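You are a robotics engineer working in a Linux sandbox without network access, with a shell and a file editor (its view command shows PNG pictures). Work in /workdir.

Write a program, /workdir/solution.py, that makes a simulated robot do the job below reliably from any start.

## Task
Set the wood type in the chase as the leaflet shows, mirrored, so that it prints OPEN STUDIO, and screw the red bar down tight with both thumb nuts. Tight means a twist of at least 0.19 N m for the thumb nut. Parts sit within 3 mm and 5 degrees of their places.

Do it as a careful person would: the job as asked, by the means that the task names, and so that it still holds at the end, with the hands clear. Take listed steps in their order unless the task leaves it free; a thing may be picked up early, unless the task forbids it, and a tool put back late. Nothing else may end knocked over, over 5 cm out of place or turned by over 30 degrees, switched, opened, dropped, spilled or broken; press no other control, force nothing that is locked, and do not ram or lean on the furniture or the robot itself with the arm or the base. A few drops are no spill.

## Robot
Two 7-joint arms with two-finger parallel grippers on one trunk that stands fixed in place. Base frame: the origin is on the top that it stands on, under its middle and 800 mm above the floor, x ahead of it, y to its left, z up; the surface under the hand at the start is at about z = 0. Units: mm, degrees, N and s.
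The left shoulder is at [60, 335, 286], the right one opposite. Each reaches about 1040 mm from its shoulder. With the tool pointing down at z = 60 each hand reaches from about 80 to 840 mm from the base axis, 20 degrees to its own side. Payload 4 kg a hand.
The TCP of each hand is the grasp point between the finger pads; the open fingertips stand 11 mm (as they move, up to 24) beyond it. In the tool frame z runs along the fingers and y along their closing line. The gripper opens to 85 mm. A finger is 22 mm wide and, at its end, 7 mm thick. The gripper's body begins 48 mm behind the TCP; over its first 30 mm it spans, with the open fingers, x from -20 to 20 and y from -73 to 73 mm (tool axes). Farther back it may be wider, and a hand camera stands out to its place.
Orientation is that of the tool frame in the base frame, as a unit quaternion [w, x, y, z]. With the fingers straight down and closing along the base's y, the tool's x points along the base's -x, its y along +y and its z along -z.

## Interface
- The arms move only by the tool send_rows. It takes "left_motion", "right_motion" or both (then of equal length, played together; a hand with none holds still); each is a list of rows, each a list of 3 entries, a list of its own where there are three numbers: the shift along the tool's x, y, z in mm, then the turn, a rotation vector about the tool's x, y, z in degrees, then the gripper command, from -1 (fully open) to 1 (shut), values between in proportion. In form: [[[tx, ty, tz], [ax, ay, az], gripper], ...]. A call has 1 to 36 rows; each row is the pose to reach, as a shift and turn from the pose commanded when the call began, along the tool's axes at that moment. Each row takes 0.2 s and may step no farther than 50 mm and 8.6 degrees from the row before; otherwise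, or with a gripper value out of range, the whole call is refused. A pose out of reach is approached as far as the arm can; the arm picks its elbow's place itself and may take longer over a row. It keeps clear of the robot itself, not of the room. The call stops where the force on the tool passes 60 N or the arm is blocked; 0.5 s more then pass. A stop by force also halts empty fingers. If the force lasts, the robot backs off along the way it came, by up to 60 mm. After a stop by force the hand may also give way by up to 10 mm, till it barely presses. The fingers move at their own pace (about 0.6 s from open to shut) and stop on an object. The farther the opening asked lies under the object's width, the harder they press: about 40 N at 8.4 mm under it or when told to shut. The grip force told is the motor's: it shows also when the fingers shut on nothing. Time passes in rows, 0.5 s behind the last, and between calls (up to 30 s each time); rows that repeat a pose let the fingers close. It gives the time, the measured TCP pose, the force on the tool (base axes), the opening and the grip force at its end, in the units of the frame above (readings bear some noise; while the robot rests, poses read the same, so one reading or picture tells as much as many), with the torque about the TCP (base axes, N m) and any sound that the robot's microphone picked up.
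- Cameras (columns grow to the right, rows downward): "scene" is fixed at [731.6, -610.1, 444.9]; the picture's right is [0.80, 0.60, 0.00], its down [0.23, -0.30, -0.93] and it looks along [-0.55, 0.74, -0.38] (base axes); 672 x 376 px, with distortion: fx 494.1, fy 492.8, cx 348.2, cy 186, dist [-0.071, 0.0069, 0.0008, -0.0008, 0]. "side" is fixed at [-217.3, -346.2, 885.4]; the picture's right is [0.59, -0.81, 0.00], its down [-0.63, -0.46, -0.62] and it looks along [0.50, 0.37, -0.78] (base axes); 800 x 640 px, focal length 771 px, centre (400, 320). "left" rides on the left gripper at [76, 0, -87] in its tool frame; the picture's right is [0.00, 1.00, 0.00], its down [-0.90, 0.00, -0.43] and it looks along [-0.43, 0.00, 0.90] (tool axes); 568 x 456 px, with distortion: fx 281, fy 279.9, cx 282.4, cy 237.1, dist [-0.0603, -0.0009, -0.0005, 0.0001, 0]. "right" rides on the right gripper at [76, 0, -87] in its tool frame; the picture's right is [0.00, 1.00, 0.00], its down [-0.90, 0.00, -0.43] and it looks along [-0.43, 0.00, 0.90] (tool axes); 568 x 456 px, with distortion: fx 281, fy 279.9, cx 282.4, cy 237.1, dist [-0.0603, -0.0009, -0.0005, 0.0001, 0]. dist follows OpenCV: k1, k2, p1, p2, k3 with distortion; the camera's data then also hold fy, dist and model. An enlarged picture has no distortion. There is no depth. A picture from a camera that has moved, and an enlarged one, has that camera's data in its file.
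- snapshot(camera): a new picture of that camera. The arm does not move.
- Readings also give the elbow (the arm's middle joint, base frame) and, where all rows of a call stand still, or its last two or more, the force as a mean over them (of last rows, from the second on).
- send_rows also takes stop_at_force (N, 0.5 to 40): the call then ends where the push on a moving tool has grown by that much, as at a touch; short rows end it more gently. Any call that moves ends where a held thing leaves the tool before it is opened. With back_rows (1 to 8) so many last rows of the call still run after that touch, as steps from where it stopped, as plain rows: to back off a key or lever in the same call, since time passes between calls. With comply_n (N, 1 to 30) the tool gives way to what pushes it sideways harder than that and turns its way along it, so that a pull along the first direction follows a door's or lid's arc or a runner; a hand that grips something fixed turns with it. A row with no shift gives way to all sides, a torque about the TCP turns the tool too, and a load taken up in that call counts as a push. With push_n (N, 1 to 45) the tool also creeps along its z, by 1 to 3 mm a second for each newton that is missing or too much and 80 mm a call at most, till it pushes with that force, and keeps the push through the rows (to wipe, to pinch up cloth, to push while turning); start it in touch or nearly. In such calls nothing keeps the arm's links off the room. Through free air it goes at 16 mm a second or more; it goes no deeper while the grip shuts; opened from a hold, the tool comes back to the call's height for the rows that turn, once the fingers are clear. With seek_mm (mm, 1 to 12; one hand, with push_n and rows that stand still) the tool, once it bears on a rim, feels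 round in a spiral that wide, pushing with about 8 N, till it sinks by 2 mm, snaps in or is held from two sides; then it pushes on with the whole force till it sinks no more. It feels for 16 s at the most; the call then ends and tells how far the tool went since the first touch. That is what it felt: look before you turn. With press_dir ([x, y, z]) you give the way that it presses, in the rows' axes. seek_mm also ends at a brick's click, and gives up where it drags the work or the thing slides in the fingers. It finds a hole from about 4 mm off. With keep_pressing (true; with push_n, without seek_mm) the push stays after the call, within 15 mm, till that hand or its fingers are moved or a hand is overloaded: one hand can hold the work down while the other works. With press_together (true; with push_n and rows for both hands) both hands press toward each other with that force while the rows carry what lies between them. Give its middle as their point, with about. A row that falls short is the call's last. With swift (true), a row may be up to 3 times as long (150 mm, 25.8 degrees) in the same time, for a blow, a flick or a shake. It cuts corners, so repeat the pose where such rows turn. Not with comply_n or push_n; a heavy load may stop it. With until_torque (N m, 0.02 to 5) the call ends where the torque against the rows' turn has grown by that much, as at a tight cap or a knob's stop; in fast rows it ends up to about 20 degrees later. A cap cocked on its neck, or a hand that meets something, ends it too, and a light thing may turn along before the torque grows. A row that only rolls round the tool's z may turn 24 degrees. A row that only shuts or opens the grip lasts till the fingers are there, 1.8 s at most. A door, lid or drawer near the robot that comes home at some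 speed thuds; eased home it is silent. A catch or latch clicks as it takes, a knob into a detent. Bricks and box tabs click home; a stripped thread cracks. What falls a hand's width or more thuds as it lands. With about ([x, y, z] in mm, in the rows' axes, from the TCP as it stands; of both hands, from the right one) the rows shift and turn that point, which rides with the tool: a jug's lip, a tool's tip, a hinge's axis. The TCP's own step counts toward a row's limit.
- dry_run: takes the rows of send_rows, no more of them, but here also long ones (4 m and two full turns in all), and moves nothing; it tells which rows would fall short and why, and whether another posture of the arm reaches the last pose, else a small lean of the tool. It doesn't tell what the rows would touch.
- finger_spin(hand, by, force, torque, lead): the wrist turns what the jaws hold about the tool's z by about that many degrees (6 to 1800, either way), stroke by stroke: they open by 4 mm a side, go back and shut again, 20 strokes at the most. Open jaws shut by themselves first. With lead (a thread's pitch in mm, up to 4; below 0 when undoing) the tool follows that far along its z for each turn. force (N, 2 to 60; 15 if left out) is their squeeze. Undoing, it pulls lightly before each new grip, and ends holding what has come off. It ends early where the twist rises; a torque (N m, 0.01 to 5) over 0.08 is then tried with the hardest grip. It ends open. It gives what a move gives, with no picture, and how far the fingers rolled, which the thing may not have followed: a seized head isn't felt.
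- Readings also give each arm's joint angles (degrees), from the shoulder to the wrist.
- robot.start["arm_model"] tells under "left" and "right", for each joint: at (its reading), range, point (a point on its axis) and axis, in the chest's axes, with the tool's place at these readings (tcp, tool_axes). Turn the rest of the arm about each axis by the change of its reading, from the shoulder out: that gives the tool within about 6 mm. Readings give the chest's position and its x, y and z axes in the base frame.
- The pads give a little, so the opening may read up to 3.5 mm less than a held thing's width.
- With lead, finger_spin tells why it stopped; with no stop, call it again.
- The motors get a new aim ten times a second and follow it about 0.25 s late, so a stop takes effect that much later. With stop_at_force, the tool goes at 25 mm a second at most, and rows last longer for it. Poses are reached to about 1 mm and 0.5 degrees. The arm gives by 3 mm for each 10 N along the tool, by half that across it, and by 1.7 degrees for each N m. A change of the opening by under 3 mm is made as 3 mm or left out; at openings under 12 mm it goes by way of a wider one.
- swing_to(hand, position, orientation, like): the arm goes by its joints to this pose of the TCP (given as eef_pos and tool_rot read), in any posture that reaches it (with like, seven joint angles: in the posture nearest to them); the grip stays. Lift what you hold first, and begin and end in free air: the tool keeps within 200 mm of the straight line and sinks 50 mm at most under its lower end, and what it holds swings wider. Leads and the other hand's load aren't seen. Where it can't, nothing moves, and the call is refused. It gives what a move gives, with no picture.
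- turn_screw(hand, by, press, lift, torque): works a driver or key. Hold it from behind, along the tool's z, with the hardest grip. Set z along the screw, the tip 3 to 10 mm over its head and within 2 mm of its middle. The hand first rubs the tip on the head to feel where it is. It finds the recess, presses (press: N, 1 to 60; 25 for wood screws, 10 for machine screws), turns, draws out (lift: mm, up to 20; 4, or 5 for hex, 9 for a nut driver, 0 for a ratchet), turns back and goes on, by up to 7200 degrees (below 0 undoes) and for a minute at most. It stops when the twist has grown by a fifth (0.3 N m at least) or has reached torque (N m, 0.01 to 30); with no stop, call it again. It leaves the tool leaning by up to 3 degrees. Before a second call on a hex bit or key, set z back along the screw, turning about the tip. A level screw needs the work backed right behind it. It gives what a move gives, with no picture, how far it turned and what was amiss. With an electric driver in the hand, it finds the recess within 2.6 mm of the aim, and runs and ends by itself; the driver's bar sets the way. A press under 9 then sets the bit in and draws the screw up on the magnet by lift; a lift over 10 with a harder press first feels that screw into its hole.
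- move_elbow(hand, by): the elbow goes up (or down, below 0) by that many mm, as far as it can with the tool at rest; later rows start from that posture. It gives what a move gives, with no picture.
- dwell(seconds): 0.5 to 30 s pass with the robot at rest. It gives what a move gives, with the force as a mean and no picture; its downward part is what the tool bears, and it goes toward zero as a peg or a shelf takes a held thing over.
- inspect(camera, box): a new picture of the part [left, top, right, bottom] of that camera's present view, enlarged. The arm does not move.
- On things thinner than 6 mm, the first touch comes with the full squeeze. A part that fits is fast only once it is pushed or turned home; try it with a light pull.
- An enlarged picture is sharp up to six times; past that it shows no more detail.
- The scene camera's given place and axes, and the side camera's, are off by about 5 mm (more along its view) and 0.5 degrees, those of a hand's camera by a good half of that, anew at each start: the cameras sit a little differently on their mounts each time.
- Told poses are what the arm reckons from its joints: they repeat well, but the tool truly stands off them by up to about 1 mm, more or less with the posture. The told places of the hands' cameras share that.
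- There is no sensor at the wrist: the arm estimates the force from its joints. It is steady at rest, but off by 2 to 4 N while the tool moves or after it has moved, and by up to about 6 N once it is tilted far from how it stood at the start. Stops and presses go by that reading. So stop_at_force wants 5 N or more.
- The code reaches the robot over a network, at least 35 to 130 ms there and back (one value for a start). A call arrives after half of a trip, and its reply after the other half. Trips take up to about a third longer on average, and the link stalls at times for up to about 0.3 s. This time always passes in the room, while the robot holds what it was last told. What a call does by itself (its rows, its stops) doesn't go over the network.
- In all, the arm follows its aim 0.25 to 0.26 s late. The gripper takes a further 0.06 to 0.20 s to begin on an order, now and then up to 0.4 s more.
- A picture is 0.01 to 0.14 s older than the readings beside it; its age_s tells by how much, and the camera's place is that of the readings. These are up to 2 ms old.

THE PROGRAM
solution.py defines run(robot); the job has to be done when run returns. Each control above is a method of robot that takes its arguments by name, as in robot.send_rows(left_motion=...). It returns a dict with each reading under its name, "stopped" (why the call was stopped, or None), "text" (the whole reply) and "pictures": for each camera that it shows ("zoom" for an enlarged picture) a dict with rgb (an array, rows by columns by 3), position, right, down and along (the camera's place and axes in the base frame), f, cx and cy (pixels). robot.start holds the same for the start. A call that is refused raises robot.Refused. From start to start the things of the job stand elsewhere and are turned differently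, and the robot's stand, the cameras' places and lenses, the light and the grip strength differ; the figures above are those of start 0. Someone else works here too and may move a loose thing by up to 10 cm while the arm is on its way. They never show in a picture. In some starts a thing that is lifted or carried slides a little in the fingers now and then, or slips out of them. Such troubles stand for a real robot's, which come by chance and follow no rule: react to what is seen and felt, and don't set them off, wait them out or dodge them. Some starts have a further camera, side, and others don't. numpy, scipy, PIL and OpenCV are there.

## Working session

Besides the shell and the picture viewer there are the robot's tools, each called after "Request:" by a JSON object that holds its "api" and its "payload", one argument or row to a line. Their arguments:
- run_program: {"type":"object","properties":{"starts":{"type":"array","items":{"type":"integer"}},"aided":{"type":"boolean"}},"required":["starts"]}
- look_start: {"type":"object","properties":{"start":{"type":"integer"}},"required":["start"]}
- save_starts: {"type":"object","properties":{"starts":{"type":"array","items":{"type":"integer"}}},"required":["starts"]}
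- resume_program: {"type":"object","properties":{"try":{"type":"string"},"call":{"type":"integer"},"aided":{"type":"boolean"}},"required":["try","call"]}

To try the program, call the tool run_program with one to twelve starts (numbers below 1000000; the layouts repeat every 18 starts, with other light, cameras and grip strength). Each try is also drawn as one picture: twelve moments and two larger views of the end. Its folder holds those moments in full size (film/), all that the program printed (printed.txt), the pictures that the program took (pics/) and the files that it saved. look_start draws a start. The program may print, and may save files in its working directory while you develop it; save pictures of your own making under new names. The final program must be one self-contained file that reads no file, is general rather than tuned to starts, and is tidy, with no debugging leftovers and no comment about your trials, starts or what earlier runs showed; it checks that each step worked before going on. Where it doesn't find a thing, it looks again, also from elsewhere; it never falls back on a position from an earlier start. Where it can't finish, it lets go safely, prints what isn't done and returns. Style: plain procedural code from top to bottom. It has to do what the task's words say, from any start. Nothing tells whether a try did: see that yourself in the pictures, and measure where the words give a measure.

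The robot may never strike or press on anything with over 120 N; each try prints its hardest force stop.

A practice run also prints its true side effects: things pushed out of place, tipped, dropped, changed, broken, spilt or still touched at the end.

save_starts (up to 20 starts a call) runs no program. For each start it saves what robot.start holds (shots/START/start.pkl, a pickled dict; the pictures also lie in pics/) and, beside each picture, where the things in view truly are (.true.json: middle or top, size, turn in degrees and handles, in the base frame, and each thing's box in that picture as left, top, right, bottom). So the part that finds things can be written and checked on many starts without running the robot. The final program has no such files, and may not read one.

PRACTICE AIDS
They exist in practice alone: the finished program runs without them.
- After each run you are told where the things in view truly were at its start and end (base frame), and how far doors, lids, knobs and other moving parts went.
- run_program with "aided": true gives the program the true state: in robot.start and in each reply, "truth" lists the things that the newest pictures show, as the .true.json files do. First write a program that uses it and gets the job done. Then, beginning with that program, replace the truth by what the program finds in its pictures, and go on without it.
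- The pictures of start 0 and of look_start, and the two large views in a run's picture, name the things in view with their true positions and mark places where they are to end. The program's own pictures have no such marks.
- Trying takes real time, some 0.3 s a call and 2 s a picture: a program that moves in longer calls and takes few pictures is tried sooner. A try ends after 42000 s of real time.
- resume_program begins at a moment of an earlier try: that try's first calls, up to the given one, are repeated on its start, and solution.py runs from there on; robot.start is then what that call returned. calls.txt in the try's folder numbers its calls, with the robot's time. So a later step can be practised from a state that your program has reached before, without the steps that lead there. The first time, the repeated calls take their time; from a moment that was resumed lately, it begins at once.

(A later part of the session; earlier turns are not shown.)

```bash
cd /workdir && cat src/30_models.py src/40_vision.py src/45_search.py src/48_find.py
```

```text
# ---------------------------------------------------------------- models of the things

def rectangle(x, y, width, height):
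    return [(x + i * width / 2, y + j * height / 2) for i, j in ((1, 1), (-1, 1), (-1, -1), (1, -1))]


def circle(x, y, radius):
    return [(x + radius * np.cos(a), y + radius * np.sin(a)) for a in np.radians(np.arange(0, 360, 22.5))]


def glyph(letter):
    """The outlines of a mirrored letter: counter-clockwise round the ink, clockwise round a counter."""
    a, b, s, c = WIDTHS[letter] / 2 - 2.35, 18.8, 6.3, 5.6
    counter = rectangle(0, 0, 2 * (a - s), 2 * (b - s))[::-1]
    half = {"O": [(a, c - b), (a, b - c), (a - c, b), (c - a, b)],
            "I": [(a, -b), (a, b)],
            "N": [(a, -b), (a, b), (a - s, b), (s - a, -4.8), (s - a, b)],
            "S": [(a, c - b), (a, s - b), (s - a, s - b), (s - a, -s / 2), (a - c, -s / 2), (a, c - s / 2),
                  (a, b - c), (a - c, b), (c - a, b)]}
    if letter in half:
        return [half[letter] + [(-x, -y) for x, y in half[letter]]] + [counter] * (letter == "O")
    return {"D": [[(a, b), (c - a, b), (-a, b - c), (-a, c - b), (c - a, -b), (a, -b)], counter],
            "U": [[(-a, b), (-a, c - b), (c - a, -b), (a - c, -b), (a, c - b), (a, b), (a - s, b), (a - s, s - b),
                   (s - a, s - b), (s - a, b)]],
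            "P": [[(a, b), (c - a, b), (-a, b - c), (-a, 1.1), (c - a, -4.6), (a - s, -4.6), (a - s, -b), (a, -b)],
                  rectangle(0, 7.1, 2 * (a - s), 10.8)[::-1]],
            "E": [[(a, b), (-a, b), (-a, b - s), (a - s, b - s), (a - s, s / 2), (3.2 - a, s / 2), (3.2 - a, -s / 2),
                   (a - s, -s / 2), (a - s, s - b), (-a, s - b), (-a, -b), (a, -b)]],
            "T": [[(a, b), (-a, b), (-a, b - s), (-s / 2, b - s), (-s / 2, -b), (s / 2, -b), (s / 2, b - s),
                   (a, b - s)]]}[letter]


def prism(outline, bottom, top, step, colour, style="free", radius=0.0):
    """The marks on an upright prism's edges and sides.

    A mark is a row: its place, the edge's direction, the normals of the two faces that meet there, the edge's radius,
    the fewest and the most of these faces that face the camera when the mark shows, and its colour (0 on an edge).
    A dark "relief" shows only its far top edge and its near foot, and a "hole" only its rim.
    """
    ring = np.c_[outline, np.zeros(len(outline))]
    sides = np.roll(ring, -1, 0) - ring
    normals = np.cross(sides, Z) / norm(sides, axis=1)[:, None]
    marks = []
    for corner, side, out, before in zip(ring, sides, normals, np.roll(normals, 1, 0)):
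        count = max(round(norm(side) / step), 1)
        for p in corner + np.outer((np.arange(count) + 0.5) / count, side):
            along = side / norm(side)
            marks.append(np.r_[p + top * Z, along, out, Z, radius, 1, 1 if style == "relief" else 2, 0])
            if style == "relief":
                marks.append(np.r_[p + bottom * Z, along, out, Z, 0, 2, 2, 0])
            else:
                marks.append(np.r_[p + bottom * Z, along, out, -Z, radius, 2 if style == "hole" else 1, 2, 0])
            if style == "free":
                marks.append(np.r_[p + (top + bottom) / 2 * Z, along, out, out, 0, 2, 2, colour])
        if style == "free":
            sharp = out @ before < 0.5
            for z in np.arange(bottom + step / 2, top, step):
                marks.append(np.r_[corner + z * Z, Z, out, before, radius * sharp, 1, 1 + sharp, 0])
    return marks


def patch(outlines, z, normal, step, colour):
    """The colour marks on the level face within these outlines."""
    shapes = [np.float32(outline) for outline in outlines]
    low, high = np.vstack(shapes).min(0), np.vstack(shapes).max(0)
    marks = []
    for x, y in product(*(np.arange(a + 1.3, b, step) for a, b in zip(low, high))):
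        depths = np.array([cv2.pointPolygonTest(shape, (float(x), float(y)), True) for shape in shapes])
        if (depths > 0).sum() % 2 and np.abs(depths).min() > 1:
            marks.append(np.r_[x, y, z, X, normal, normal, 0, 2, 2, colour])
    return marks


def moved_marks(marks, T):
    return np.c_[apply(T, marks[:, :3]), (marks[:, 3:12].reshape(-1, 3, 3) @ T[:3, :3].T).reshape(-1, 9), marks[:, 12:]]


def make_marks(kind):
    """All marks of a thing in its own frame, shuffled."""
    width, length, height = SIZES[kind]
    body, top = rectangle(0, 0, width, length), height / 2
    if kind == "chase":
        foot = -width / 2
        walls = [*body[2:], *body[:2], (foot, INNER), (HEAD, INNER), (HEAD, -INNER), (foot, -INNER)]
        marks = prism(walls, -3, WALL, 7, INK, radius=1) + patch([walls], WALL, Z, 8, INK)
        marks = [mark for mark in marks if mark[2] == WALL or abs(mark[1]) > INNER + 5 or mark[0] > HEAD + 5]
        for x, y, z in STUDS:
            marks += prism(circle(x, y, 3), z, z, 5, INK, "hole")
    elif kind in WIDTHS:
        ink = glyph(kind)
        marks = prism(body, -top, top - RELIEF, 4, WOOD, radius=0.5) + patch([body], -top, -Z, 6, WOOD)
        marks += patch(ink, top, Z, 3.5, INK) + patch([body] + ink, top - RELIEF, Z, 3.5, WOOD)
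        for outline in ink:
            marks += prism(outline, top - RELIEF, top, 3.5, WOOD, "relief")
    elif kind == "nut":
        wheel, collar, hole = (circle(0, 0, radius) for radius in (width / 2, 9, 4.1))
        marks = prism(wheel, COLLAR - top, top, 3, BRASS) + patch([wheel, hole], top, Z, 3.5, BRASS)
        marks += prism(hole[::-1], -top, top, 3, BRASS, "hole")
        under = prism(collar, top - COLLAR, top, 3, BRASS, "relief") + patch([collar, hole], top, Z, 3.5, BRASS)
        marks += list(moved_marks(np.array(under + patch([wheel, collar], top - COLLAR, Z, 3.5, BRASS)), frame(FACES[5])))
    else:
        colour, holes = (RED, [circle(x, -11, 4.5) for x in (-44, 44)]) if kind == "bar" else (PALE, [])
        step = 6 if width > 100 else 3
        marks = prism(body, -top, top, step, colour, radius=0.5)
        marks += patch([body] + holes, top, Z, 1.5 * step, colour) + patch([body] + holes, -top, -Z, 1.5 * step, colour)
        for hole in holes:
            marks += prism(hole[::-1], -top, top, step, colour, "hole")
    return np.random.default_rng(0).permutation(np.array(marks))


MARKS = {kind: make_marks(kind) for kind in SIZES}


# ---------------------------------------------------------------- matching models to pictures

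def camera(job, view):
    """The pose of a view's camera, with its mount's error taken out."""
    return view["told"] @ job["mounts"][view["hand"]]


def pixels(view, points):
    """Where points, given in the camera's frame, lie in a picture."""
    return points[..., :2] / np.maximum(points[..., 2:], 1) * view["f"] + view["middle"]


def inside(view, places, border):
    return ((places > border) & (places < np.array(view["tone"].shape[1::-1]) - 1 - border)).all(-1)


def hidden(points, eye, solids):
    """Which points lie behind or in one of the solids (a pose and a box's corners), seen from the eye."""
    behind = np.zeros(len(points), bool)
    for T, low, high in solids:
        start = apply(inverse(T), eye)
        ray = apply(inverse(T), points) - start + 1e-9
        a, b = (low - start) / ray, (high - start) / ray
        enter, leave = np.minimum(a, b).max(1), np.maximum(a, b).min(1)
        behind |= (enter < leave) & (enter < 1) & (leave > 0)
    return behind


def facing(marks, eyes):
    """For eyes given in the model's frame: which marks show, and whether both of their faces do."""
    count = sum(eyes @ marks[:, k:k + 3].T > (marks[:, :3] * marks[:, k:k + 3]).sum(1) for k in (6, 9))
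    return (count >= marks[:, 13]) & (count <= marks[:, 14]), count == 2


def shown_marks(job, view, marks, pose, solids):
    """The marks of a thing that a view shows. A mark on a rounded edge moves to where that edge is seen."""
    seen_from = camera(job, view)
    eye = apply(inverse(pose), seen_from[:3, 3])
    shows, both = facing(marks, eye)
    marks, both = marks[shows], both[shows]
    out = marks[:, 6:9] + marks[:, 9:12]
    grazing = np.cross(eye - marks[:, :3], marks[:, 3:6])
    grazing *= (np.sign((grazing * out).sum(1)) / norm(grazing, axis=1))[:, None]
    marks[:, :3] += marks[:, 12:13] * (np.where(both[:, None], out * 0.707, grazing) - out)
    points = apply(pose, marks[:, :3])
    keep = inside(view, pixels(view, apply(inverse(seen_from), points)), 4)
    return marks[keep & ~hidden(points, seen_from[:3, 3], [*view["solids"], *solids])]


def edge_planes(view, marks, M, reach):
    """Finds the picture's edge near each edge mark; M takes the marks into the camera's frame.

    Gives the marks' places and the normals of the planes through the camera and those edges.
    """
    marks = marks[marks[:, 15] == 0]
    if not len(marks):
        return np.zeros((2, 0, 3))
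    points = apply(M, marks[:, :3])
    places = pixels(view, points)
    along = pixels(view, apply(M, marks[:, :3] + marks[:, 3:6])) - places
    along /= norm(along, axis=1)[:, None]
    across = along[:, ::-1] * (1, -1)
    span = np.maximum(reach * view["f"] / points[:, 2:], 1.5)
    steps = np.arange(-int(span.max()) - 3, int(span.max()) + 4)
    grid = places[:, None] + steps[:, None] * across[:, None]
    profile = sum(cv2.remap(view["tone"], np.float32(grid + k * along[:, None]), None, cv2.INTER_LINEAR,
                            borderMode=cv2.BORDER_REPLICATE) for k in (-2, 0, 2)) / 3
    rise, steps = norm(profile[:, 2:] - profile[:, :-2], axis=2), steps[2:-2]
    before, here, after = rise[:, :-2], rise[:, 1:-1], rise[:, 2:]
    merit = (here > np.maximum(before, 0.04)) & (here >= after) & (np.abs(steps) <= span + 0.5)
    merit = merit * np.sqrt(here) * np.exp(-(steps / span) ** 2)
    best = np.arange(len(marks)), merit.argmax(1)
    offset = steps[best[1]] + (before - after)[best] / np.minimum(2 * (before - 2 * here + after)[best], -1e-6)
    rays = np.c_[places + offset[:, None] * across - view["middle"], np.full(len(marks), view["f"])]
    normals = np.cross(rays, np.c_[along, np.zeros(len(marks))])
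    return np.array([marks[:, :3], normals / norm(normals, axis=1)[:, None]])[:, merit[best] > 0]


def refine(job, views, marks, pose, solids=(), stiffness=FREE, reaches=(3, 2, 1.2, 0.8), axes=np.eye(3)):
    """A model's pose, fitted to the edges in the views. The stiffness holds its shifts and turns along the axes."""
    shown = [shown_marks(job, view, marks, pose, solids) for view in views]
    pivot = frame(axes, apply(pose, marks[:, :3].mean(0)))
    cameras = [inverse(pivot) @ camera(job, view) for view in views]
    placed, moved, stiffness = inverse(pivot) @ pose, np.zeros(6), np.square(stiffness)
    for reach in reaches:
        J, misses = [], []
        for view, seen, C in zip(views, shown, cameras):
            points, normals = edge_planes(view, seen, inverse(C) @ placed, reach)
            points, normals = apply(placed, points), normals @ C[:3, :3].T
            J.append(np.c_[normals, np.radians(np.cross(points, normals))])
            misses.append(((points - C[:3, 3]) * normals).sum(1))
        J, misses, step = np.vstack(J), np.concatenate(misses), np.zeros(6)
        for width in reach / np.array([2, 3, 4, 4, 4, 4]):
            weighted = J.T / (1 + ((misses + J @ step) / width) ** 2) ** 2
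            step = -np.linalg.solve(weighted @ J + np.diag(stiffness), weighted @ misses + stiffness * moved)
        placed, moved = twist(step) @ placed, moved + step
    return pivot @ placed


def camera_pose(picture):
    axes = np.array([picture["right"], picture["down"], picture["along"]]).T
    return frame(Rotation.from_matrix(axes).as_matrix(), picture["position"])


def make_view(picture, hand, tool, opening):
    return {"tone": np.log(cv2.GaussianBlur(np.float32(picture["rgb"]), (0, 0), 0.7) + 40), "hand": hand,
            "told": camera_pose(picture), "f": picture["f"], "middle": np.array([picture["cx"], picture["cy"]]) - 0.5,
            "solids": [(tool, low - 1, high + 1) for low, high in hand_boxes(opening)[:7]]}


def read_maps(tone):
    """How much each pixel looks like an edge in each of eight directions, and like each colour."""
    dx, dy = (cv2.Sobel(tone, -1, *order, scale=1 / 4) for order in ((1, 0), (0, 1)))
    xx, xy, yy = (np.einsum("ijk,ijk->ij", a, b) for a, b in ((dx, dx), (dx, dy), (dy, dy)))
    near = np.ones((3, 3), np.uint8)
    strongest = cv2.dilate(xx + yy, near) + 0.06 ** 2
    maps = [cv2.dilate(np.square((xx * s * s - 2 * xy * s * c + yy * c * c) / strongest), near)
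            for c, s in np.float32([(np.cos(a), np.sin(a)) for a in np.arange(8) * np.pi / 8])]
    return np.array(maps + colour_maps(tone))


def ramp(value, zero, one):
    return np.clip((value - zero) / (one - zero), 0, 1)


def colour_maps(tone):
    """How much each pixel looks like ink, type wood, pale wood, brass and red paint."""
    red, green, blue = cv2.split(tone)
    u, v = red - green, green - blue
    warm, orange = ramp(u + v, 0.08, 0.2), ramp(u - 0.62 * v, -0.01, 0.035)
    brass, paint = ramp(v - u, 0.22, 0.33), ramp(u - v, 0.12, 0.25)
    return [ramp(red, 5, 4.75) * ramp(u + v, 0.32, 0.18), warm * orange * (1 - paint),
            ramp(u + v, 0.02, 0.12) * ramp(u - 0.62 * v, 0.06, 0.02) * (1 - brass), brass, paint]


def sweep(job, view, marks, poses, shifts, grain):
    """How well (0 to 1) a view's edges and its colours agree with a model at each pose moved by each shift.

    The picture is read at grain mm a pixel; the marks may miss by about as much.
    """
    to_camera = inverse(camera(job, view))
    M = to_camera @ poses
    centre = M[:, :3, 3].mean(0)
    scale = min(centre[2] / view["f"] / grain, 1.5)
    places = pixels(view, marks[:, :3] @ M[:, :3, :3].swapaxes(1, 2) + M[:, None, :3, 3])
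    moves = pixels(view, centre + shifts @ to_camera[:3, :3].T) - pixels(view, centre)
    corner = np.floor(places.min((0, 1)) + moves.min(0) - 3 / scale)
    size = np.ceil(places.max((0, 1)) + moves.max(0) + 3 / scale - corner).astype(int)
    window = cv2.getRectSubPix(view["tone"], size, corner + (size - 1) / 2)
    maps = read_maps(cv2.resize(window, None, fx=scale, fy=scale, interpolation=cv2.INTER_AREA if scale < 1 else cv2.INTER_CUBIC))
    along = pixels(view, (marks[:, :3] + marks[:, 3:6]) @ M[:, :3, :3].swapaxes(1, 2) + M[:, None, :3, 3]) - places
    edge = marks[:, 15] == 0
    layer = np.where(edge, np.round(np.arctan2(along[..., 1], along[..., 0]) * 8 / np.pi) % 8, marks[:, 15])
    first = (np.floor((places - corner + 0.5) * scale) @ (1, maps.shape[2]) + layer * maps[0].size).astype(np.int32)
    steps = (np.round(moves * scale) @ (1, maps.shape[2])).astype(np.int32)
    shows = facing(marks, -np.einsum("nji,nj->ni", M[:, :3, :3], M[:, :3, 3]))[0]
    sorts = shows[:, None] & np.array([edge, ~edge])
    weights = np.float32(sorts / np.maximum(sorts.sum(2, keepdims=True), 1))
    scores = [weight[:, seen] @ maps.take(start[seen, None] + steps) for weight, seen, start in zip(weights, shows, first)]
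    return np.stack(scores, 1)


def pooled(sweeps):
    """One score from the sweeps of several views. The worst are left out, for glare and for what stands in the way."""
    edges, colours = np.sort(sweeps, axis=0).swapaxes(0, 1)
    return 0.6 * edges[len(edges) // 3:].mean(0) + 0.4 * colours[(len(edges) * 2) // 3:].mean(0)


def grid(reach, step, axes=(X, Y)):
    """Shifts along the axes, a step apart and up to the reach."""
    count = round(reach / step)
    return np.array(list(product(range(-count, count + 1), repeat=len(axes)))) * step @ np.array(axes)


# ---------------------------------------------------------------- finding things

def views_of(job, views, point, radius, count):
    """The sharpest views, each from another place, that show a ball round the point."""
    ranked = []
    for view in views:
        seen_from = camera(job, view)
        local = apply(inverse(seen_from), point)
        if local[2] > 30 and inside(view, pixels(view, local), radius * view["f"] / local[2]):
            ranked.append((norm(local) * local[2] / view["f"] / max(seen_from[2, 3] - point[2], 1), seen_from[:3, 3], view))
    chosen = []
    for _, eye, view in sorted(ranked, key=lambda entry: entry[0]):
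        if (len(chosen) < count and all(norm(eye - other) > 10 for other, _ in chosen)
                and not hidden(point[None], eye, view["solids"])[0]):
            chosen.append((eye, view))
    return [view for _, view in chosen]


def agreement(job, views, marks, poses, shifts, grain):
    return pooled([sweep(job, view, marks, np.array(poses), shifts, grain) for view in views])


def best_of(job, views, marks, poses, shifts, grain):
    """The best score of a sweep, and its pose."""
    scores = agreement(job, views, marks, poses, shifts, grain)
    i, k = np.unravel_index(scores.argmax(), scores.shape)
    return scores[i, k], frame(p=shifts[k]) @ poses[i]


def closeness(job, views, marks, poses, solids, grain):
    """How closely (0 to 1) the views agree with what they show of a model, at each of some poses near the first."""
    shown = [shown_marks(job, view, marks, poses[0], solids) for view in views]
    return pooled([sweep(job, view, seen, np.array(poses), np.zeros((1, 3)), grain)[..., 0] if len(seen) > 20
                   else np.zeros((2, len(poses))) for view, seen in zip(views, shown)])


def match(job, views, marks, pose, solids=()):
    return closeness(job, views, marks, [pose], solids, 0.45)[0]


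def refit(job, views, marks, pose, solids, stiffness):
    """A model's pose fitted anew, where it and the solids round it may seem to have shifted by a few millimetres."""
    moves = [frame(p=offset) for offset in sorted(grid(5, 1), key=norm)]
    move = moves[closeness(job, views, marks, np.array(moves) @ pose, solids, 0.7).argmax()]
    return refine(job, views, marks, move @ pose, [(move @ T, *box) for T, *box in solids], stiffness, (1.5, 1.2, 0.8, 0.6))


def lying(kind, face, place, yaws, supports):
    """The poses of a thing that lies level at a place with a given side up."""
    lowest = (MARKS[kind][:, :3] @ face[2]).min()
    return [frame(turn(Z, yaw) @ face, (*place[:2], support - lowest)) for yaw in yaws for support in supports]


def spots(job, views, kind, face, cells):
    """The poses in the cells (64 mm squares) where something like this thing may lie, the likeliest first."""
    radius, marks, found = norm(SIZES[kind][:2]) / 2, MARKS[kind][:110], []
    step = 4 if radius < 50 else 8
    yaws = np.arange(0, 360 if kind == "chase" else 180, 60 * step / radius)
    shifts = grid(32 + step, step)
    for cell in cells:
        seeing = views_of(job, views, cell + 15 * Z, 40 + 0.3 * radius, 4)
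        if not seeing:
            continue
        poses = lying(kind, face, cell, yaws, cell[2:])
        scores = agreement(job, seeing, marks, poses, shifts, step / 2)
        square = scores.max(0).reshape(int(len(shifts) ** 0.5), -1)
        peaks = np.pad((square == cv2.dilate(square, np.ones((5, 5))))[1:-1, 1:-1], 1)
        found += [(scores[:, k].max(), frame(p=shifts[k]) @ poses[scores[:, k].argmax()]) for k in np.flatnonzero(peaks)]
    return [pose for _, pose in sorted(found, key=lambda entry: -entry[0])]


def roughly(job, views, options, guess):
    """The level poses about the guess that suit the options (a kind and the side that is up), the best first."""
    sectors, shifts = [np.arange(a, a + 90, 10) for a in range(0, 360, 90)], grid(9, 3)
    if SIZES[options[0][0]][0] > 100:
        yaw = np.degrees(np.arctan2(guess[1, 0], guess[0, 0]))
        sectors, shifts = [yaw + a + np.arange(-8, 9, 2) for a in (0, 180)], grid(18, 3)
    found = []
    for (kind, face), yaws in product(options, sectors):
        support = guess[2, 3] + (MARKS[kind][:, :3] @ face[2]).min()
        poses = lying(kind, face, guess[:2, 3], yaws, np.maximum(support + np.array([-4.5, 4.5]), 0))
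        found.append((*best_of(job, views[:3], MARKS[kind][:200], poses, shifts, 1.5), kind))
    return [(kind, pose) for _, pose, kind in sorted(found, key=lambda entry: -entry[0])]


def identify(job, views, options, guess, solids=(), leaning=False):
    """Fits of the options to what lies about at the guess, each as a score, a kind and a pose, the best first."""
    radius = norm(SIZES[options[0][0]][:2]) / 2
    views = views_of(job, views, guess[:3, 3], min(radius, 40), 5)
    found = []
    for kind, rough in roughly(job, views, options, guess)[:6] if views else []:
        marks = MARKS[kind]
        for tilts in [grid(0, 1)] + leaning * [grid(52, 13) if kind == "nut" else grid(30, 15)]:
            pose, free = rough, len(tilts) > 1
            for leans, yaw, grain in ((tilts, 10, 1.5), (grid(5 * free, 5), 4, 0.9)):
                poses = [frame(turn(lean + k * yaw * Z, min(25 / radius, 1)) @ pose[:3, :3], pose[:3, 3])
                         for lean in leans for k in (-1, 0, 1)]
                pose = best_of(job, views[:4], marks[:200], poses, grid(4 * grain, 2 * grain, np.eye(3)), grain)[1]
            pose = refine(job, views, marks, pose, solids, FREE if free else FLAT, (2, 1.5, 1, 0.8))
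            found.append((match(job, views, marks, pose, solids) - 0.01 * free, kind, pose))
    return sorted(found, key=lambda entry: -entry[0])
```

```bash
cd /workdir && cat src/50_survey.py src/55_room.py src/60_parts.py src/65_forme.py
```

```text
# ---------------------------------------------------------------- looking

def photograph(job, hand, box):
    """A view of a part of the hand camera's picture."""
    picture = job["robot"].inspect(camera=hand, box=[int(side) for side in box])["pictures"]["zoom"]
    view = make_view(picture, hand, tool_pose(job, hand), finger_gap(job, hand))
    for arm in HANDS:
        shoulder = chain(job, arm, joint_angles(job, arm))[1][1]
        view["solids"].append((frame(p=shoulder), -np.r_[42, 42, shoulder[2]], np.full(3, 42)))
    return view


def close_up(job, hand, point, radius):
    """A view of a ball round a point."""
    lens = job["robot"].start["pictures"][hand]
    local = apply(inverse(tool_pose(job, hand) @ job["lenses"][hand] @ job["mounts"][hand]), point)
    slant = local[:2] / local[2]
    middle = lens["f"] * slant * (1 - 0.06 * min(slant @ slant, 1.5)) + (lens["cx"], lens["cy"])
    half = np.clip(radius * lens["f"] * norm(local) / local[2] ** 2, 45, 228) * np.array([284 / 228, 1])
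    middle = np.clip(middle, half, np.array([568, 456]) - half)
    return photograph(job, hand, [*middle - half, *middle + half])


def station_views(job, hand):
    """The whole picture and three sharper parts of it."""
    return [photograph(job, hand, (0, 0, 568, 456))] + [photograph(job, hand, (u, 45, u + 258, 252)) for u in (20, 155, 290)]


def survey(job, offset=(0, 0), place=(0, 0), reach=np.inf):
    """Views of the work place, from a zigzag of stations for each hand: those abreast of a place, within a reach."""
    views = []
    for hand in HANDS[::-1]:
        for x, y in np.array([(380, 476), (450, 356), (330, 236), (400, 116), (250, -4), (380, -124)]) + offset:
            if abs(y * SIDE[hand] - place[1]) < reach:
                use(job, hand)
                views += station_views(job, hand) if go(job, hand, side_pose(hand, x, y), OPEN) else []
    return views


def work_cells():
    return np.array(list(product(range(24, 540, 64), range(-560, 600, 64), [BOARD / 2])))


def find_chase(job, groups):
    """The chase's pose, from the group of views that shows it best; or None."""
    found = []
    for views in groups:
        guesses = spots(job, views, "chase", FACES[0], work_cells() * (1, 1, 2))[:4] if job["chase"] is None else [job["chase"]]
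        found += [fit for guess in guesses for fit in identify(job, views, [("chase", FACES[0])], guess)]
    score, _, pose = max(found, key=lambda entry: entry[0], default=(0, None, None))
    return frame(turn(Z, heading(pose)), (*pose[:2, 3], FLOOR)) if score > 0.65 else None


def find_landmarks(job, views):
    """Some letters that stand level and are well seen. Each hand's views are read alone, as the mounts aren't known yet."""
    landmarks = []
    for hand in HANDS:
        own = [view for view in views if view["hand"] == hand]
        for guess in spots(job, own, "U", FACES[0], work_cells())[:8]:
            seeing = views_of(job, own, guess[:3, 3], 25, 2)
            for score, kind, pose in identify(job, seeing, list(product(WIDTHS, FACES[:1])), guess)[:1]:
                under = ground(job, pose[:3, 3] + grid(25, 25))
                new = all(apart(pose, other)[0] > 25 for _, other in landmarks)
                if score > 0.68 and kind != "I" and np.ptp(under) == 0 and new:
                    landmarks.append((kind, lying(kind, FACES[0], pose[:2, 3], [heading(pose)], under[:1])[0]))
    return landmarks


def circle_round(job, hand, landmarks):
    """Close views of a landmark, with the tool turned and leaning in different ways."""
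    use(job, hand)
    balls, views = obstacles(job, hand), []
    for _, pose in sorted(landmarks, key=lambda entry: norm(entry[1][:2, 3] - (340, 80 * SIDE[hand]))):
        stands = [frame(turn(Z, yaw * SIDE[hand]) @ turn(X, lean) @ DOWN, pose[:3, 3]) @ shift(z=-110)
                  for yaw, lean in ((0, 0), (90, 20), (90, -20), (180, 0), (270, 0))]
        for T in stands:
            if posture(job, hand, T) is not None and clearance(job, balls, T, hand_boxes(OPEN)) > 20 and go(job, hand, T):
                views.append(close_up(job, hand, pose[:3, 3], 70))
        if len(views) >= 4:
            break
    return views


def calibrate(job, views, landmarks):
    """Fits the errors of both cameras' mounts to where the views show the landmarks. Tells whether they agree."""
    sights = []
    for number, (kind, pose) in enumerate(landmarks):
        marks = MARKS[kind]
        for view in views_of(job, views, pose[:3, 3], 28, 30):
            poses = [frame(p=depth * view["told"][:3, 2]) @ pose @ frame(turn(Z, yaw)) for depth in (-7, 0, 7) for yaw in (-2, 0, 2)]
            seen = best_of(job, [view], marks[:300], poses, grid(14, 1), 0.8)[1]
            seen = refine(job, [view], marks, seen, stiffness=(0.05, 0.05, 0.2, 100, 100, 0.05), reaches=(1.2, 1, 0.8))
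            if match(job, [view], marks, seen) > 0.7:
                sights.append((number, view, apply(inverse(view["told"]) @ seen, 10 * Z)))
    places = np.array([apply(pose, 10 * Z) for _, pose in landmarks])
    doubt = np.r_[(4, 4, 8, 0.4, 0.4, 0.4) * 2, (20, 20, 1) * len(places)]

    def misses(x):
        mounts, points = dict(zip(HANDS, map(twist, x[:12].reshape(2, 6)))), places + x[12:].reshape(-1, 3)
        rays = [np.cross(apply(inverse(view["told"] @ mounts[view["hand"]]), points[number]), seen / norm(seen))
                / (0.12 + 0.2 * seen[2] / view["f"]) for number, view, seen in sights]
        return np.r_[np.ravel(rays), x / doubt]

    fit = least_squares(misses, np.zeros(len(doubt)), loss="soft_l1", x_scale=doubt)
    job["mounts"] = dict(zip(HANDS, map(twist, fit.x[:12].reshape(2, 6))))
    note("calibrate", len(sights), fit.x[:12], np.median(np.abs(fit.fun)))
    return len(sights) >= 16 and np.median(np.abs(fit.fun)) < 1.5


def standing_points(job, views):
    """Points on whatever stands up from the table, by stereo between the views."""
    heights = 430 - 1 / np.linspace(1 / 430, 1 / 130, 110)
    greys, lenses, votes = [], [], []
    for view in views:
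        grey = view["tone"][:380, :, 1]
        grey = grey - cv2.blur(grey, (7, 7))
        greys.append(grey / np.sqrt(cv2.blur(grey * grey, (7, 7)) + 0.03 ** 2))
        K = np.array([[view["f"], 0, view["middle"][0]], [0, view["f"], view["middle"][1]], Z])
        lenses.append(K @ inverse(camera(job, view))[:3])
    for i, view in enumerate(views):
        others = np.argsort([norm(other["told"][:3, 3] - view["told"][:3, 3]) for other in views])[1:5]
        best, flat, height = np.zeros((3, *greys[i].shape), np.float32)
        for z in heights:
            planes = [P @ np.array([X, Y, z * Z, Z]) for P in lenses]
            first, second = np.zeros((2, *greys[i].shape), np.float32)
            for k in others:
                seen = cv2.warpPerspective(greys[k], planes[i] @ np.linalg.inv(planes[k]), greys[i].shape[::-1])
                score = cv2.blur(seen * greys[i], (7, 7))
                first, second = np.maximum(first, score), np.maximum(second, np.minimum(first, score))
            score = (first + second) / 2
            height[score > best] = z
            best = np.maximum(best, score)
            flat = best if z < FLOOR else flat
        rows, columns = np.nonzero((best > 0.6) & (best > flat + 0.15))
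        rays = np.c_[np.c_[columns, rows] - view["middle"], np.full(len(rows), view["f"])] @ camera(job, view)[:3, :3].T
        eye = camera(job, view)[:3, 3]
        points = eye + rays * ((height[rows, columns] - eye[2]) / rays[:, 2])[:, None]
        votes.append(np.unique(np.round(points / 5), axis=0) * 5)
    points = np.vstack(votes)
    support = sum(KDTree(vote).query(points)[0] < 7.5 for vote in votes if len(vote))
    points = np.unique(points[support >= 2], axis=0)
    off_board = box_distance(apply(inverse(job["chase"]), points)[:, :2], *BOARD_BOX[:, :2]) > np.where(points[:, 2] > 45, 25, 5)
    crowd = KDTree(points).query_ball_point(points, 20, return_length=True)
    return points[off_board & (crowd >= np.where(points[:, 2] > 100, 30, 15))]


# ---------------------------------------------------------------- keeping track of the parts

def sides(kind):
    """The ways in which a kind of part can lie, as options for identify."""
    return [(kind, FACES[k]) for k in {"spacer": (0, 1, 3), "strip": (0, 3), "bar": (0,), "nut": (0, 3, 5)}.get(kind, range(6))]


def outline(kind, pose):
    return apply(pose, MARKS[kind][:, :3])


def screens(job, but):
    """The solids that may hide a part, shrunk so that they don't hide what touches them."""
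    return [(T, low + 0.6, high - 0.6) for T, low, high in solids(job, but)]


def taken(job, points, margin, but=None):
    """Whether any of the points lies within a margin of the chase or a known part."""
    return any(box_distance(apply(inverse(T), points), low, high).min() < margin for T, low, high in solids(job, but))


def over_chase(job, pose, margin=0):
    return (np.abs(apply(inverse(job["chase"]), pose[:3, 3])[:2]) < np.array(SIZES["chase"][:2]) / 2 + margin).all()


def on_stud(job, kind, pose):
    """Whether this is a nut that sits on one of the studs."""
    local = apply(inverse(job["chase"]), pose[:3, 3])
    near = norm(STUDS[:, :2] - local[:2], axis=1).min() < 2.5 and local[2] < STUDS[0, 2] + 8
    return kind == "nut" and near and slope(pose[:3, 2]) < 10


def plausible(job, kind, pose, but=None):
    """Whether a part can rest like this: on the ground or on another thing, and inside of nothing."""
    points = outline(kind, pose)
    height = (points[:, 2] - ground(job, points)).min()
    core = apply(pose, [10 * X * (kind == "nut")])
    return height > -4 and (height < 4 or taken(job, points, 2, but)) and not taken(job, core, 3, but)


def levelled(job, views, part, pose):
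    """The pose fitted again as standing flat on the ground, if it all but does. A part without a face gets its z up."""
    kind = part["kind"]
    if kind not in FACED and pose[2, 2] < 0:
        pose = pose @ frame(turn(Y, 180))
    level = lying(kind, FACES[0], pose[:2, 3], [heading(pose)], ground(job, pose[None, :3, 3]))[0]
    if np.abs(outline(kind, level) - outline(kind, pose)).max() > 5 or apart(level, pose)[1] > (4 if kind in WIDTHS else 14):
        return pose
    return refine(job, views, MARKS[kind], level, screens(job, part), LEVEL, (1.5, 1.2, 0.8, 0.6))


def lose(part):
    part.update(place=part["pose"][:3, 3], pose=None, sure=False)


def known_parts(job):
    return [part for part in job["parts"] if part["pose"] is not None]


def lost_kinds(job):
    return sorted({part["kind"] for part in job["parts"] if part["pose"] is None})


def find_parts(job, views, cells):
    """Looks in the cells for the parts whose places aren't known: first for those that lie face up, then for all."""
    for least in (0.7, 0.6):
        letters = [(kind, FACES[0]) for kind in lost_kinds(job) if kind in WIDTHS and kind != "I"]
        searches = [(option, [option], 5) for kind in lost_kinds(job) for option in sides(kind)]
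        if least > 0.6:
            searches = [((kind, FACES[0]), [(kind, FACES[0])], 8 + 14 * (kind in ("spacer", "strip")))
                        for kind in lost_kinds(job) if kind not in dict(letters)]
            searches += [(("U", FACES[0]), letters, len(letters) + 6)] * bool(letters)
        found = []
        for (kind, face), options, count in searches:
            tried = []
            for guess in spots(job, views, kind, face, cells):
                if len(tried) < count and not taken(job, guess[None, :3, 3], 2) and all(apart(guess, T)[0] > 14 for T in tried):
                    tried.append(guess)
                    found += identify(job, views, options, guess, screens(job, None), leaning=True)
        for score, kind, pose in sorted(found, key=lambda entry: -entry[0]):
            waiting = [part for part in job["parts"] if part["kind"] == kind and part["pose"] is None]
            refuted = any(kind == name and apart(pose, other)[0] < 15 for name, other in job["false"])
            if score > least and waiting and not refuted and plausible(job, kind, pose):
                waiting[0].update(pose=levelled(job, views_of(job, views, pose[:3, 3], 25, 5), waiting[0], pose), sure=False)
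                note("   found", kind, score, pose[:3, 3], round(slope(pose[:3, 2])))


def look_down(job, point, radius):
    """Two close views of a ball round a point, from stands 100 mm apart. There are none if neither hand gets there."""
    hands = sorted(HANDS, key=lambda hand: -SIDE[hand] * (point[1] - 0.15 * sum(tool_pose(job, arm)[1, 3] for arm in HANDS)))
    balls = {hand: obstacles(job, hand) for hand in hands}
    for lean, hand, yaw in product(sorted(grid(40, 20), key=norm), hands, (0, 45, -45, 90, -90, 135, -135, 180)):
        now = tool_pose(job, hand)
        over = frame(turn(lean, 1) @ turn(Z, heading(now @ frame(DOWN)) + yaw) @ DOWN, point)
        stands = sorted((over @ shift(-55, y, -95) for y in (-50, 50)), key=lambda T: apart(T, now)[0])
        if all(posture(job, hand, T) is not None and clearance(job, balls[hand], T, hand_boxes(OPEN)) > 20 for T in stands):
            use(job, hand)
            views = [close_up(job, hand, point, radius) for T in stands if go(job, hand, T, OPEN)]
            if len(views) == 2:
                return views
    return []


def follow_chase(job, views):
    """Fits the chase and its contents anew, since the arms' readings stray a little with the posture.

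    The error in height is taken out of the views instead.
    """
    to_chase, contents = inverse(job["chase"]), [part for part in known_parts(job) if over_chase(job, part["pose"])]
    marks = np.vstack([MARKS["chase"]] + [moved_marks(MARKS[part["kind"]][:100], to_chase @ part["pose"])
                                          for part in contents if part["sure"]])
    seen = refit(job, views, marks, job["chase"], screens(job, None), (0.3, 0.3, 0.5, 100, 100, 1))
    job["chase"] = frame(turn(Z, heading(seen)), (*seen[:2, 3], FLOOR))
    for part in contents:
        part["pose"] = job["chase"] @ to_chase @ part["pose"]
    for view in views:
        view["told"] = shift(z=FLOOR - seen[2, 3]) @ view["told"]
    note("   chase", show(to_chase @ seen)[[0, 1, 2, 5]])


def in_sight(job, views, part):
    """The views that show a good share of a part."""
    marks = MARKS[part["kind"]]
    return [view for view in views_of(job, views, part["pose"][:3, 3], 22, 4)
            if len(shown_marks(job, view, marks, part["pose"], screens(job, part))) > 0.2 * len(marks)]


def recheck(job, views, parts):
    """Fits anew each of the parts that two of the views show, and notes whether it is still there."""
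    for part in parts:
        seeing = in_sight(job, views, part)
        if len(seeing) >= 2:
            marks, others = MARKS[part["kind"]], screens(job, part)
            pose = refine(job, seeing, marks, part["pose"], others, (0.3,) * 6, (2, 1.5, 1, 0.7))
            score = match(job, seeing, marks, pose, others)
            part["sure"] = score > 0.68 and plausible(job, part["kind"], pose, part)
            if not part["sure"] or max(apart(pose, part["pose"])) > 2: note("   recheck", part["kind"], score, part["sure"], show(inverse(part["pose"]) @ pose))
            if part["sure"]:
                part["pose"] = levelled(job, seeing, part, pose)


def view_radius(kind):
    return 70 if SIZES[kind][0] < 100 else 110


def recognise(job, views, part):
    """Tells whether the views show this very part about where it is thought to be, and notes its pose.

    If they show another letter there, the two were mixed up, and change places in the list.
    """
    kind, marks, others = part["kind"], MARKS[part["kind"]], screens(job, part)
    loose = [other for other in job["parts"] if other["pose"] is None or not over_chase(job, other["pose"])]
    rivals = {other["kind"]: other for other in loose if kind in WIDTHS and other["kind"] in WIDTHS and other["kind"] != kind}
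    fits = identify(job, views, sides(kind) + list(product(rivals, FACES[:1])), part["pose"], others, leaning=True)
    fits.append((match(job, views, marks, part["pose"], others), kind, part["pose"]))
    score, seen, pose = max(fits, key=lambda fit: fit[0] * plausible(job, *fit[1:], part))
    note("   recognise", kind, "as", seen, score, fits[-1][0], show(inverse(part["pose"]) @ pose), round(slope(pose[:3, 2])))
    if score < 0.68 or not plausible(job, seen, pose, part):
        job["false"].append((kind, part["pose"]))
        lose(part)
    elif seen != kind:
        part.update(pose=rivals[seen]["pose"], sure=False)
        rivals[seen].update(pose=pose, sure=False)
    else:
        part.update(pose=levelled(job, views, part, pose), sure=True)
    return part["sure"]


def examine(job, part):
    """Goes and looks closely at a part. Tells whether it is there."""
    in_chase = over_chase(job, part["pose"])
    height = max(outline(part["kind"], part["pose"])[:, 2].max() - 25, part["pose"][2, 3])
    views = look_down(job, np.r_[part["pose"][:2, 3], height], view_radius(part["kind"]) + 20 * in_chase)
    part["sure"] = False
    if in_chase and views:
        follow_chase(job, views)
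    recheck(job, views, known_parts(job))
    return bool(views) and (in_chase and part["sure"] or recognise(job, views, part))


def clear_room(job, views):
    """Takes out of the room's points those that belong to a part, or lie on two of the views' lines of sight to one."""
    points, blocks = job["room"], [(T, low - 8, high + 8) for T, low, high in solids(job)]
    eyes = [camera(job, view)[:3, 3] for view in views]
    ghosts = sum(hidden(eye + (points - eye) * eye[2] / (eye[2] - points[:, 2:]), eye, blocks) & ~hidden(points, eye, blocks)
                 for eye in eyes)
    gaps = np.min([box_distance(apply(inverse(T), points), low, high) for T, low, high in blocks], axis=0)
    job["room"] = points[(ghosts < 2) & (gaps > 6)]


def search(job, place, reach, offset):
    """Surveys the work place within a reach of a place again, for the lost parts and those that have moved."""
    views = survey(job, offset, place, reach + 110)
    loose = [part for part in known_parts(job) if not over_chase(job, part["pose"]) and len(in_sight(job, views, part)) >= 2]
    recheck(job, views, loose)
    for part in loose:
        if not part["sure"]:
            lose(part)
    cells = np.array([cell for cell in work_cells() if norm(cell[:2] - place[:2]) < reach + 40])
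    raised = [cell + (0, 0, z) for cell in cells if over_chase(job, frame(p=cell), 50) for z in (12, 27)]
    find_parts(job, views, [*cells, *raised])
    clear_room(job, views[::4])


# ---------------------------------------------------------------- the forme

def make_slot(kind, x, y, side=0, bottom=0):
    """A part's place in the chase's frame, and the side toward which it is packed."""
    return {"kind": kind, "pose": frame(turn(Z, -90), (x, y, bottom + SIZES[kind][2] / 2)), "side": side,
            "done": False, "tight": False, "steps": 0, "pushes": 0}


def make_slots():
    """All places in the order of work. A line is packed from both walls, and its third piece closes it."""
    lines = []
    for x, kinds in zip((HEAD - 21, HEAD - 76), LINES):
        widths = np.array([SIZES[kind][0] for kind in kinds])
        middles, slack = np.cumsum(widths) - widths / 2 - widths.sum() / 2, INNER - widths.sum() / 2
        lines.append([make_slot(kinds[k], x, middles[k] + side * slack, side)
                      for k, side in ((0, -1), (1, -1), (5, 1), (4, 1), (3, 1), (2, 0))])
    nuts = [make_slot("nut", x, y, bottom=SIZES["bar"][2]) for x, y, _ in STUDS]
    return [*lines[0], make_slot("strip", HEAD - 48.5, 0), *lines[1], make_slot("bar", STUDS[0, 0] + 11, 0), *nuts]


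def spins(kind):
    """The turns about its own z that leave a part looking the same."""
    step = 30 if kind == "nut" else 180 if kind in ("spacer", "strip", *"OSNI") else 360
    return [frame(turn(Z, angle)) for angle in range(0, 360, step)]


def misfit(job, part, slot):
    """How a part lies off a slot: its shift in the chase's frame, and its angle."""
    pose = inverse(job["chase"]) @ part["pose"]
    angle = slope(pose[:3, 2]) if slot["kind"] == "nut" else min(apart(slot["pose"] @ S, pose)[1] for S in spins(slot["kind"]))
    return pose[:3, 3] - slot["pose"][:3, 3], angle


def sits(job, part, slot):
    if part["kind"] != slot["kind"] or part["pose"] is None:
        return False
    offset, angle = misfit(job, part, slot)
    return norm(offset[:2]) < 2.6 and abs(offset[2]) < 1.6 and angle < 4


def finished(job, slot):
    return slot["done"] and any(part["sure"] and sits(job, part, slot) for part in job["parts"])


def reopen(job):
    """Has all that is set looked at and packed again, when something is in the way of the next part."""
    for slot in job["slots"]:
        slot.update(done=False, pushes=0)


def part_for(job, slot):
    """The nearest part of a slot's kind that isn't set in another slot. One whose place isn't known comes last."""
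    return min((part for part in job["parts"] if part["kind"] == slot["kind"]), key=lambda part: (
        any(sits(job, part, other) for other in job["slots"] if other is not slot),
        np.inf if part["pose"] is None else norm(misfit(job, part, slot)[0])))
```

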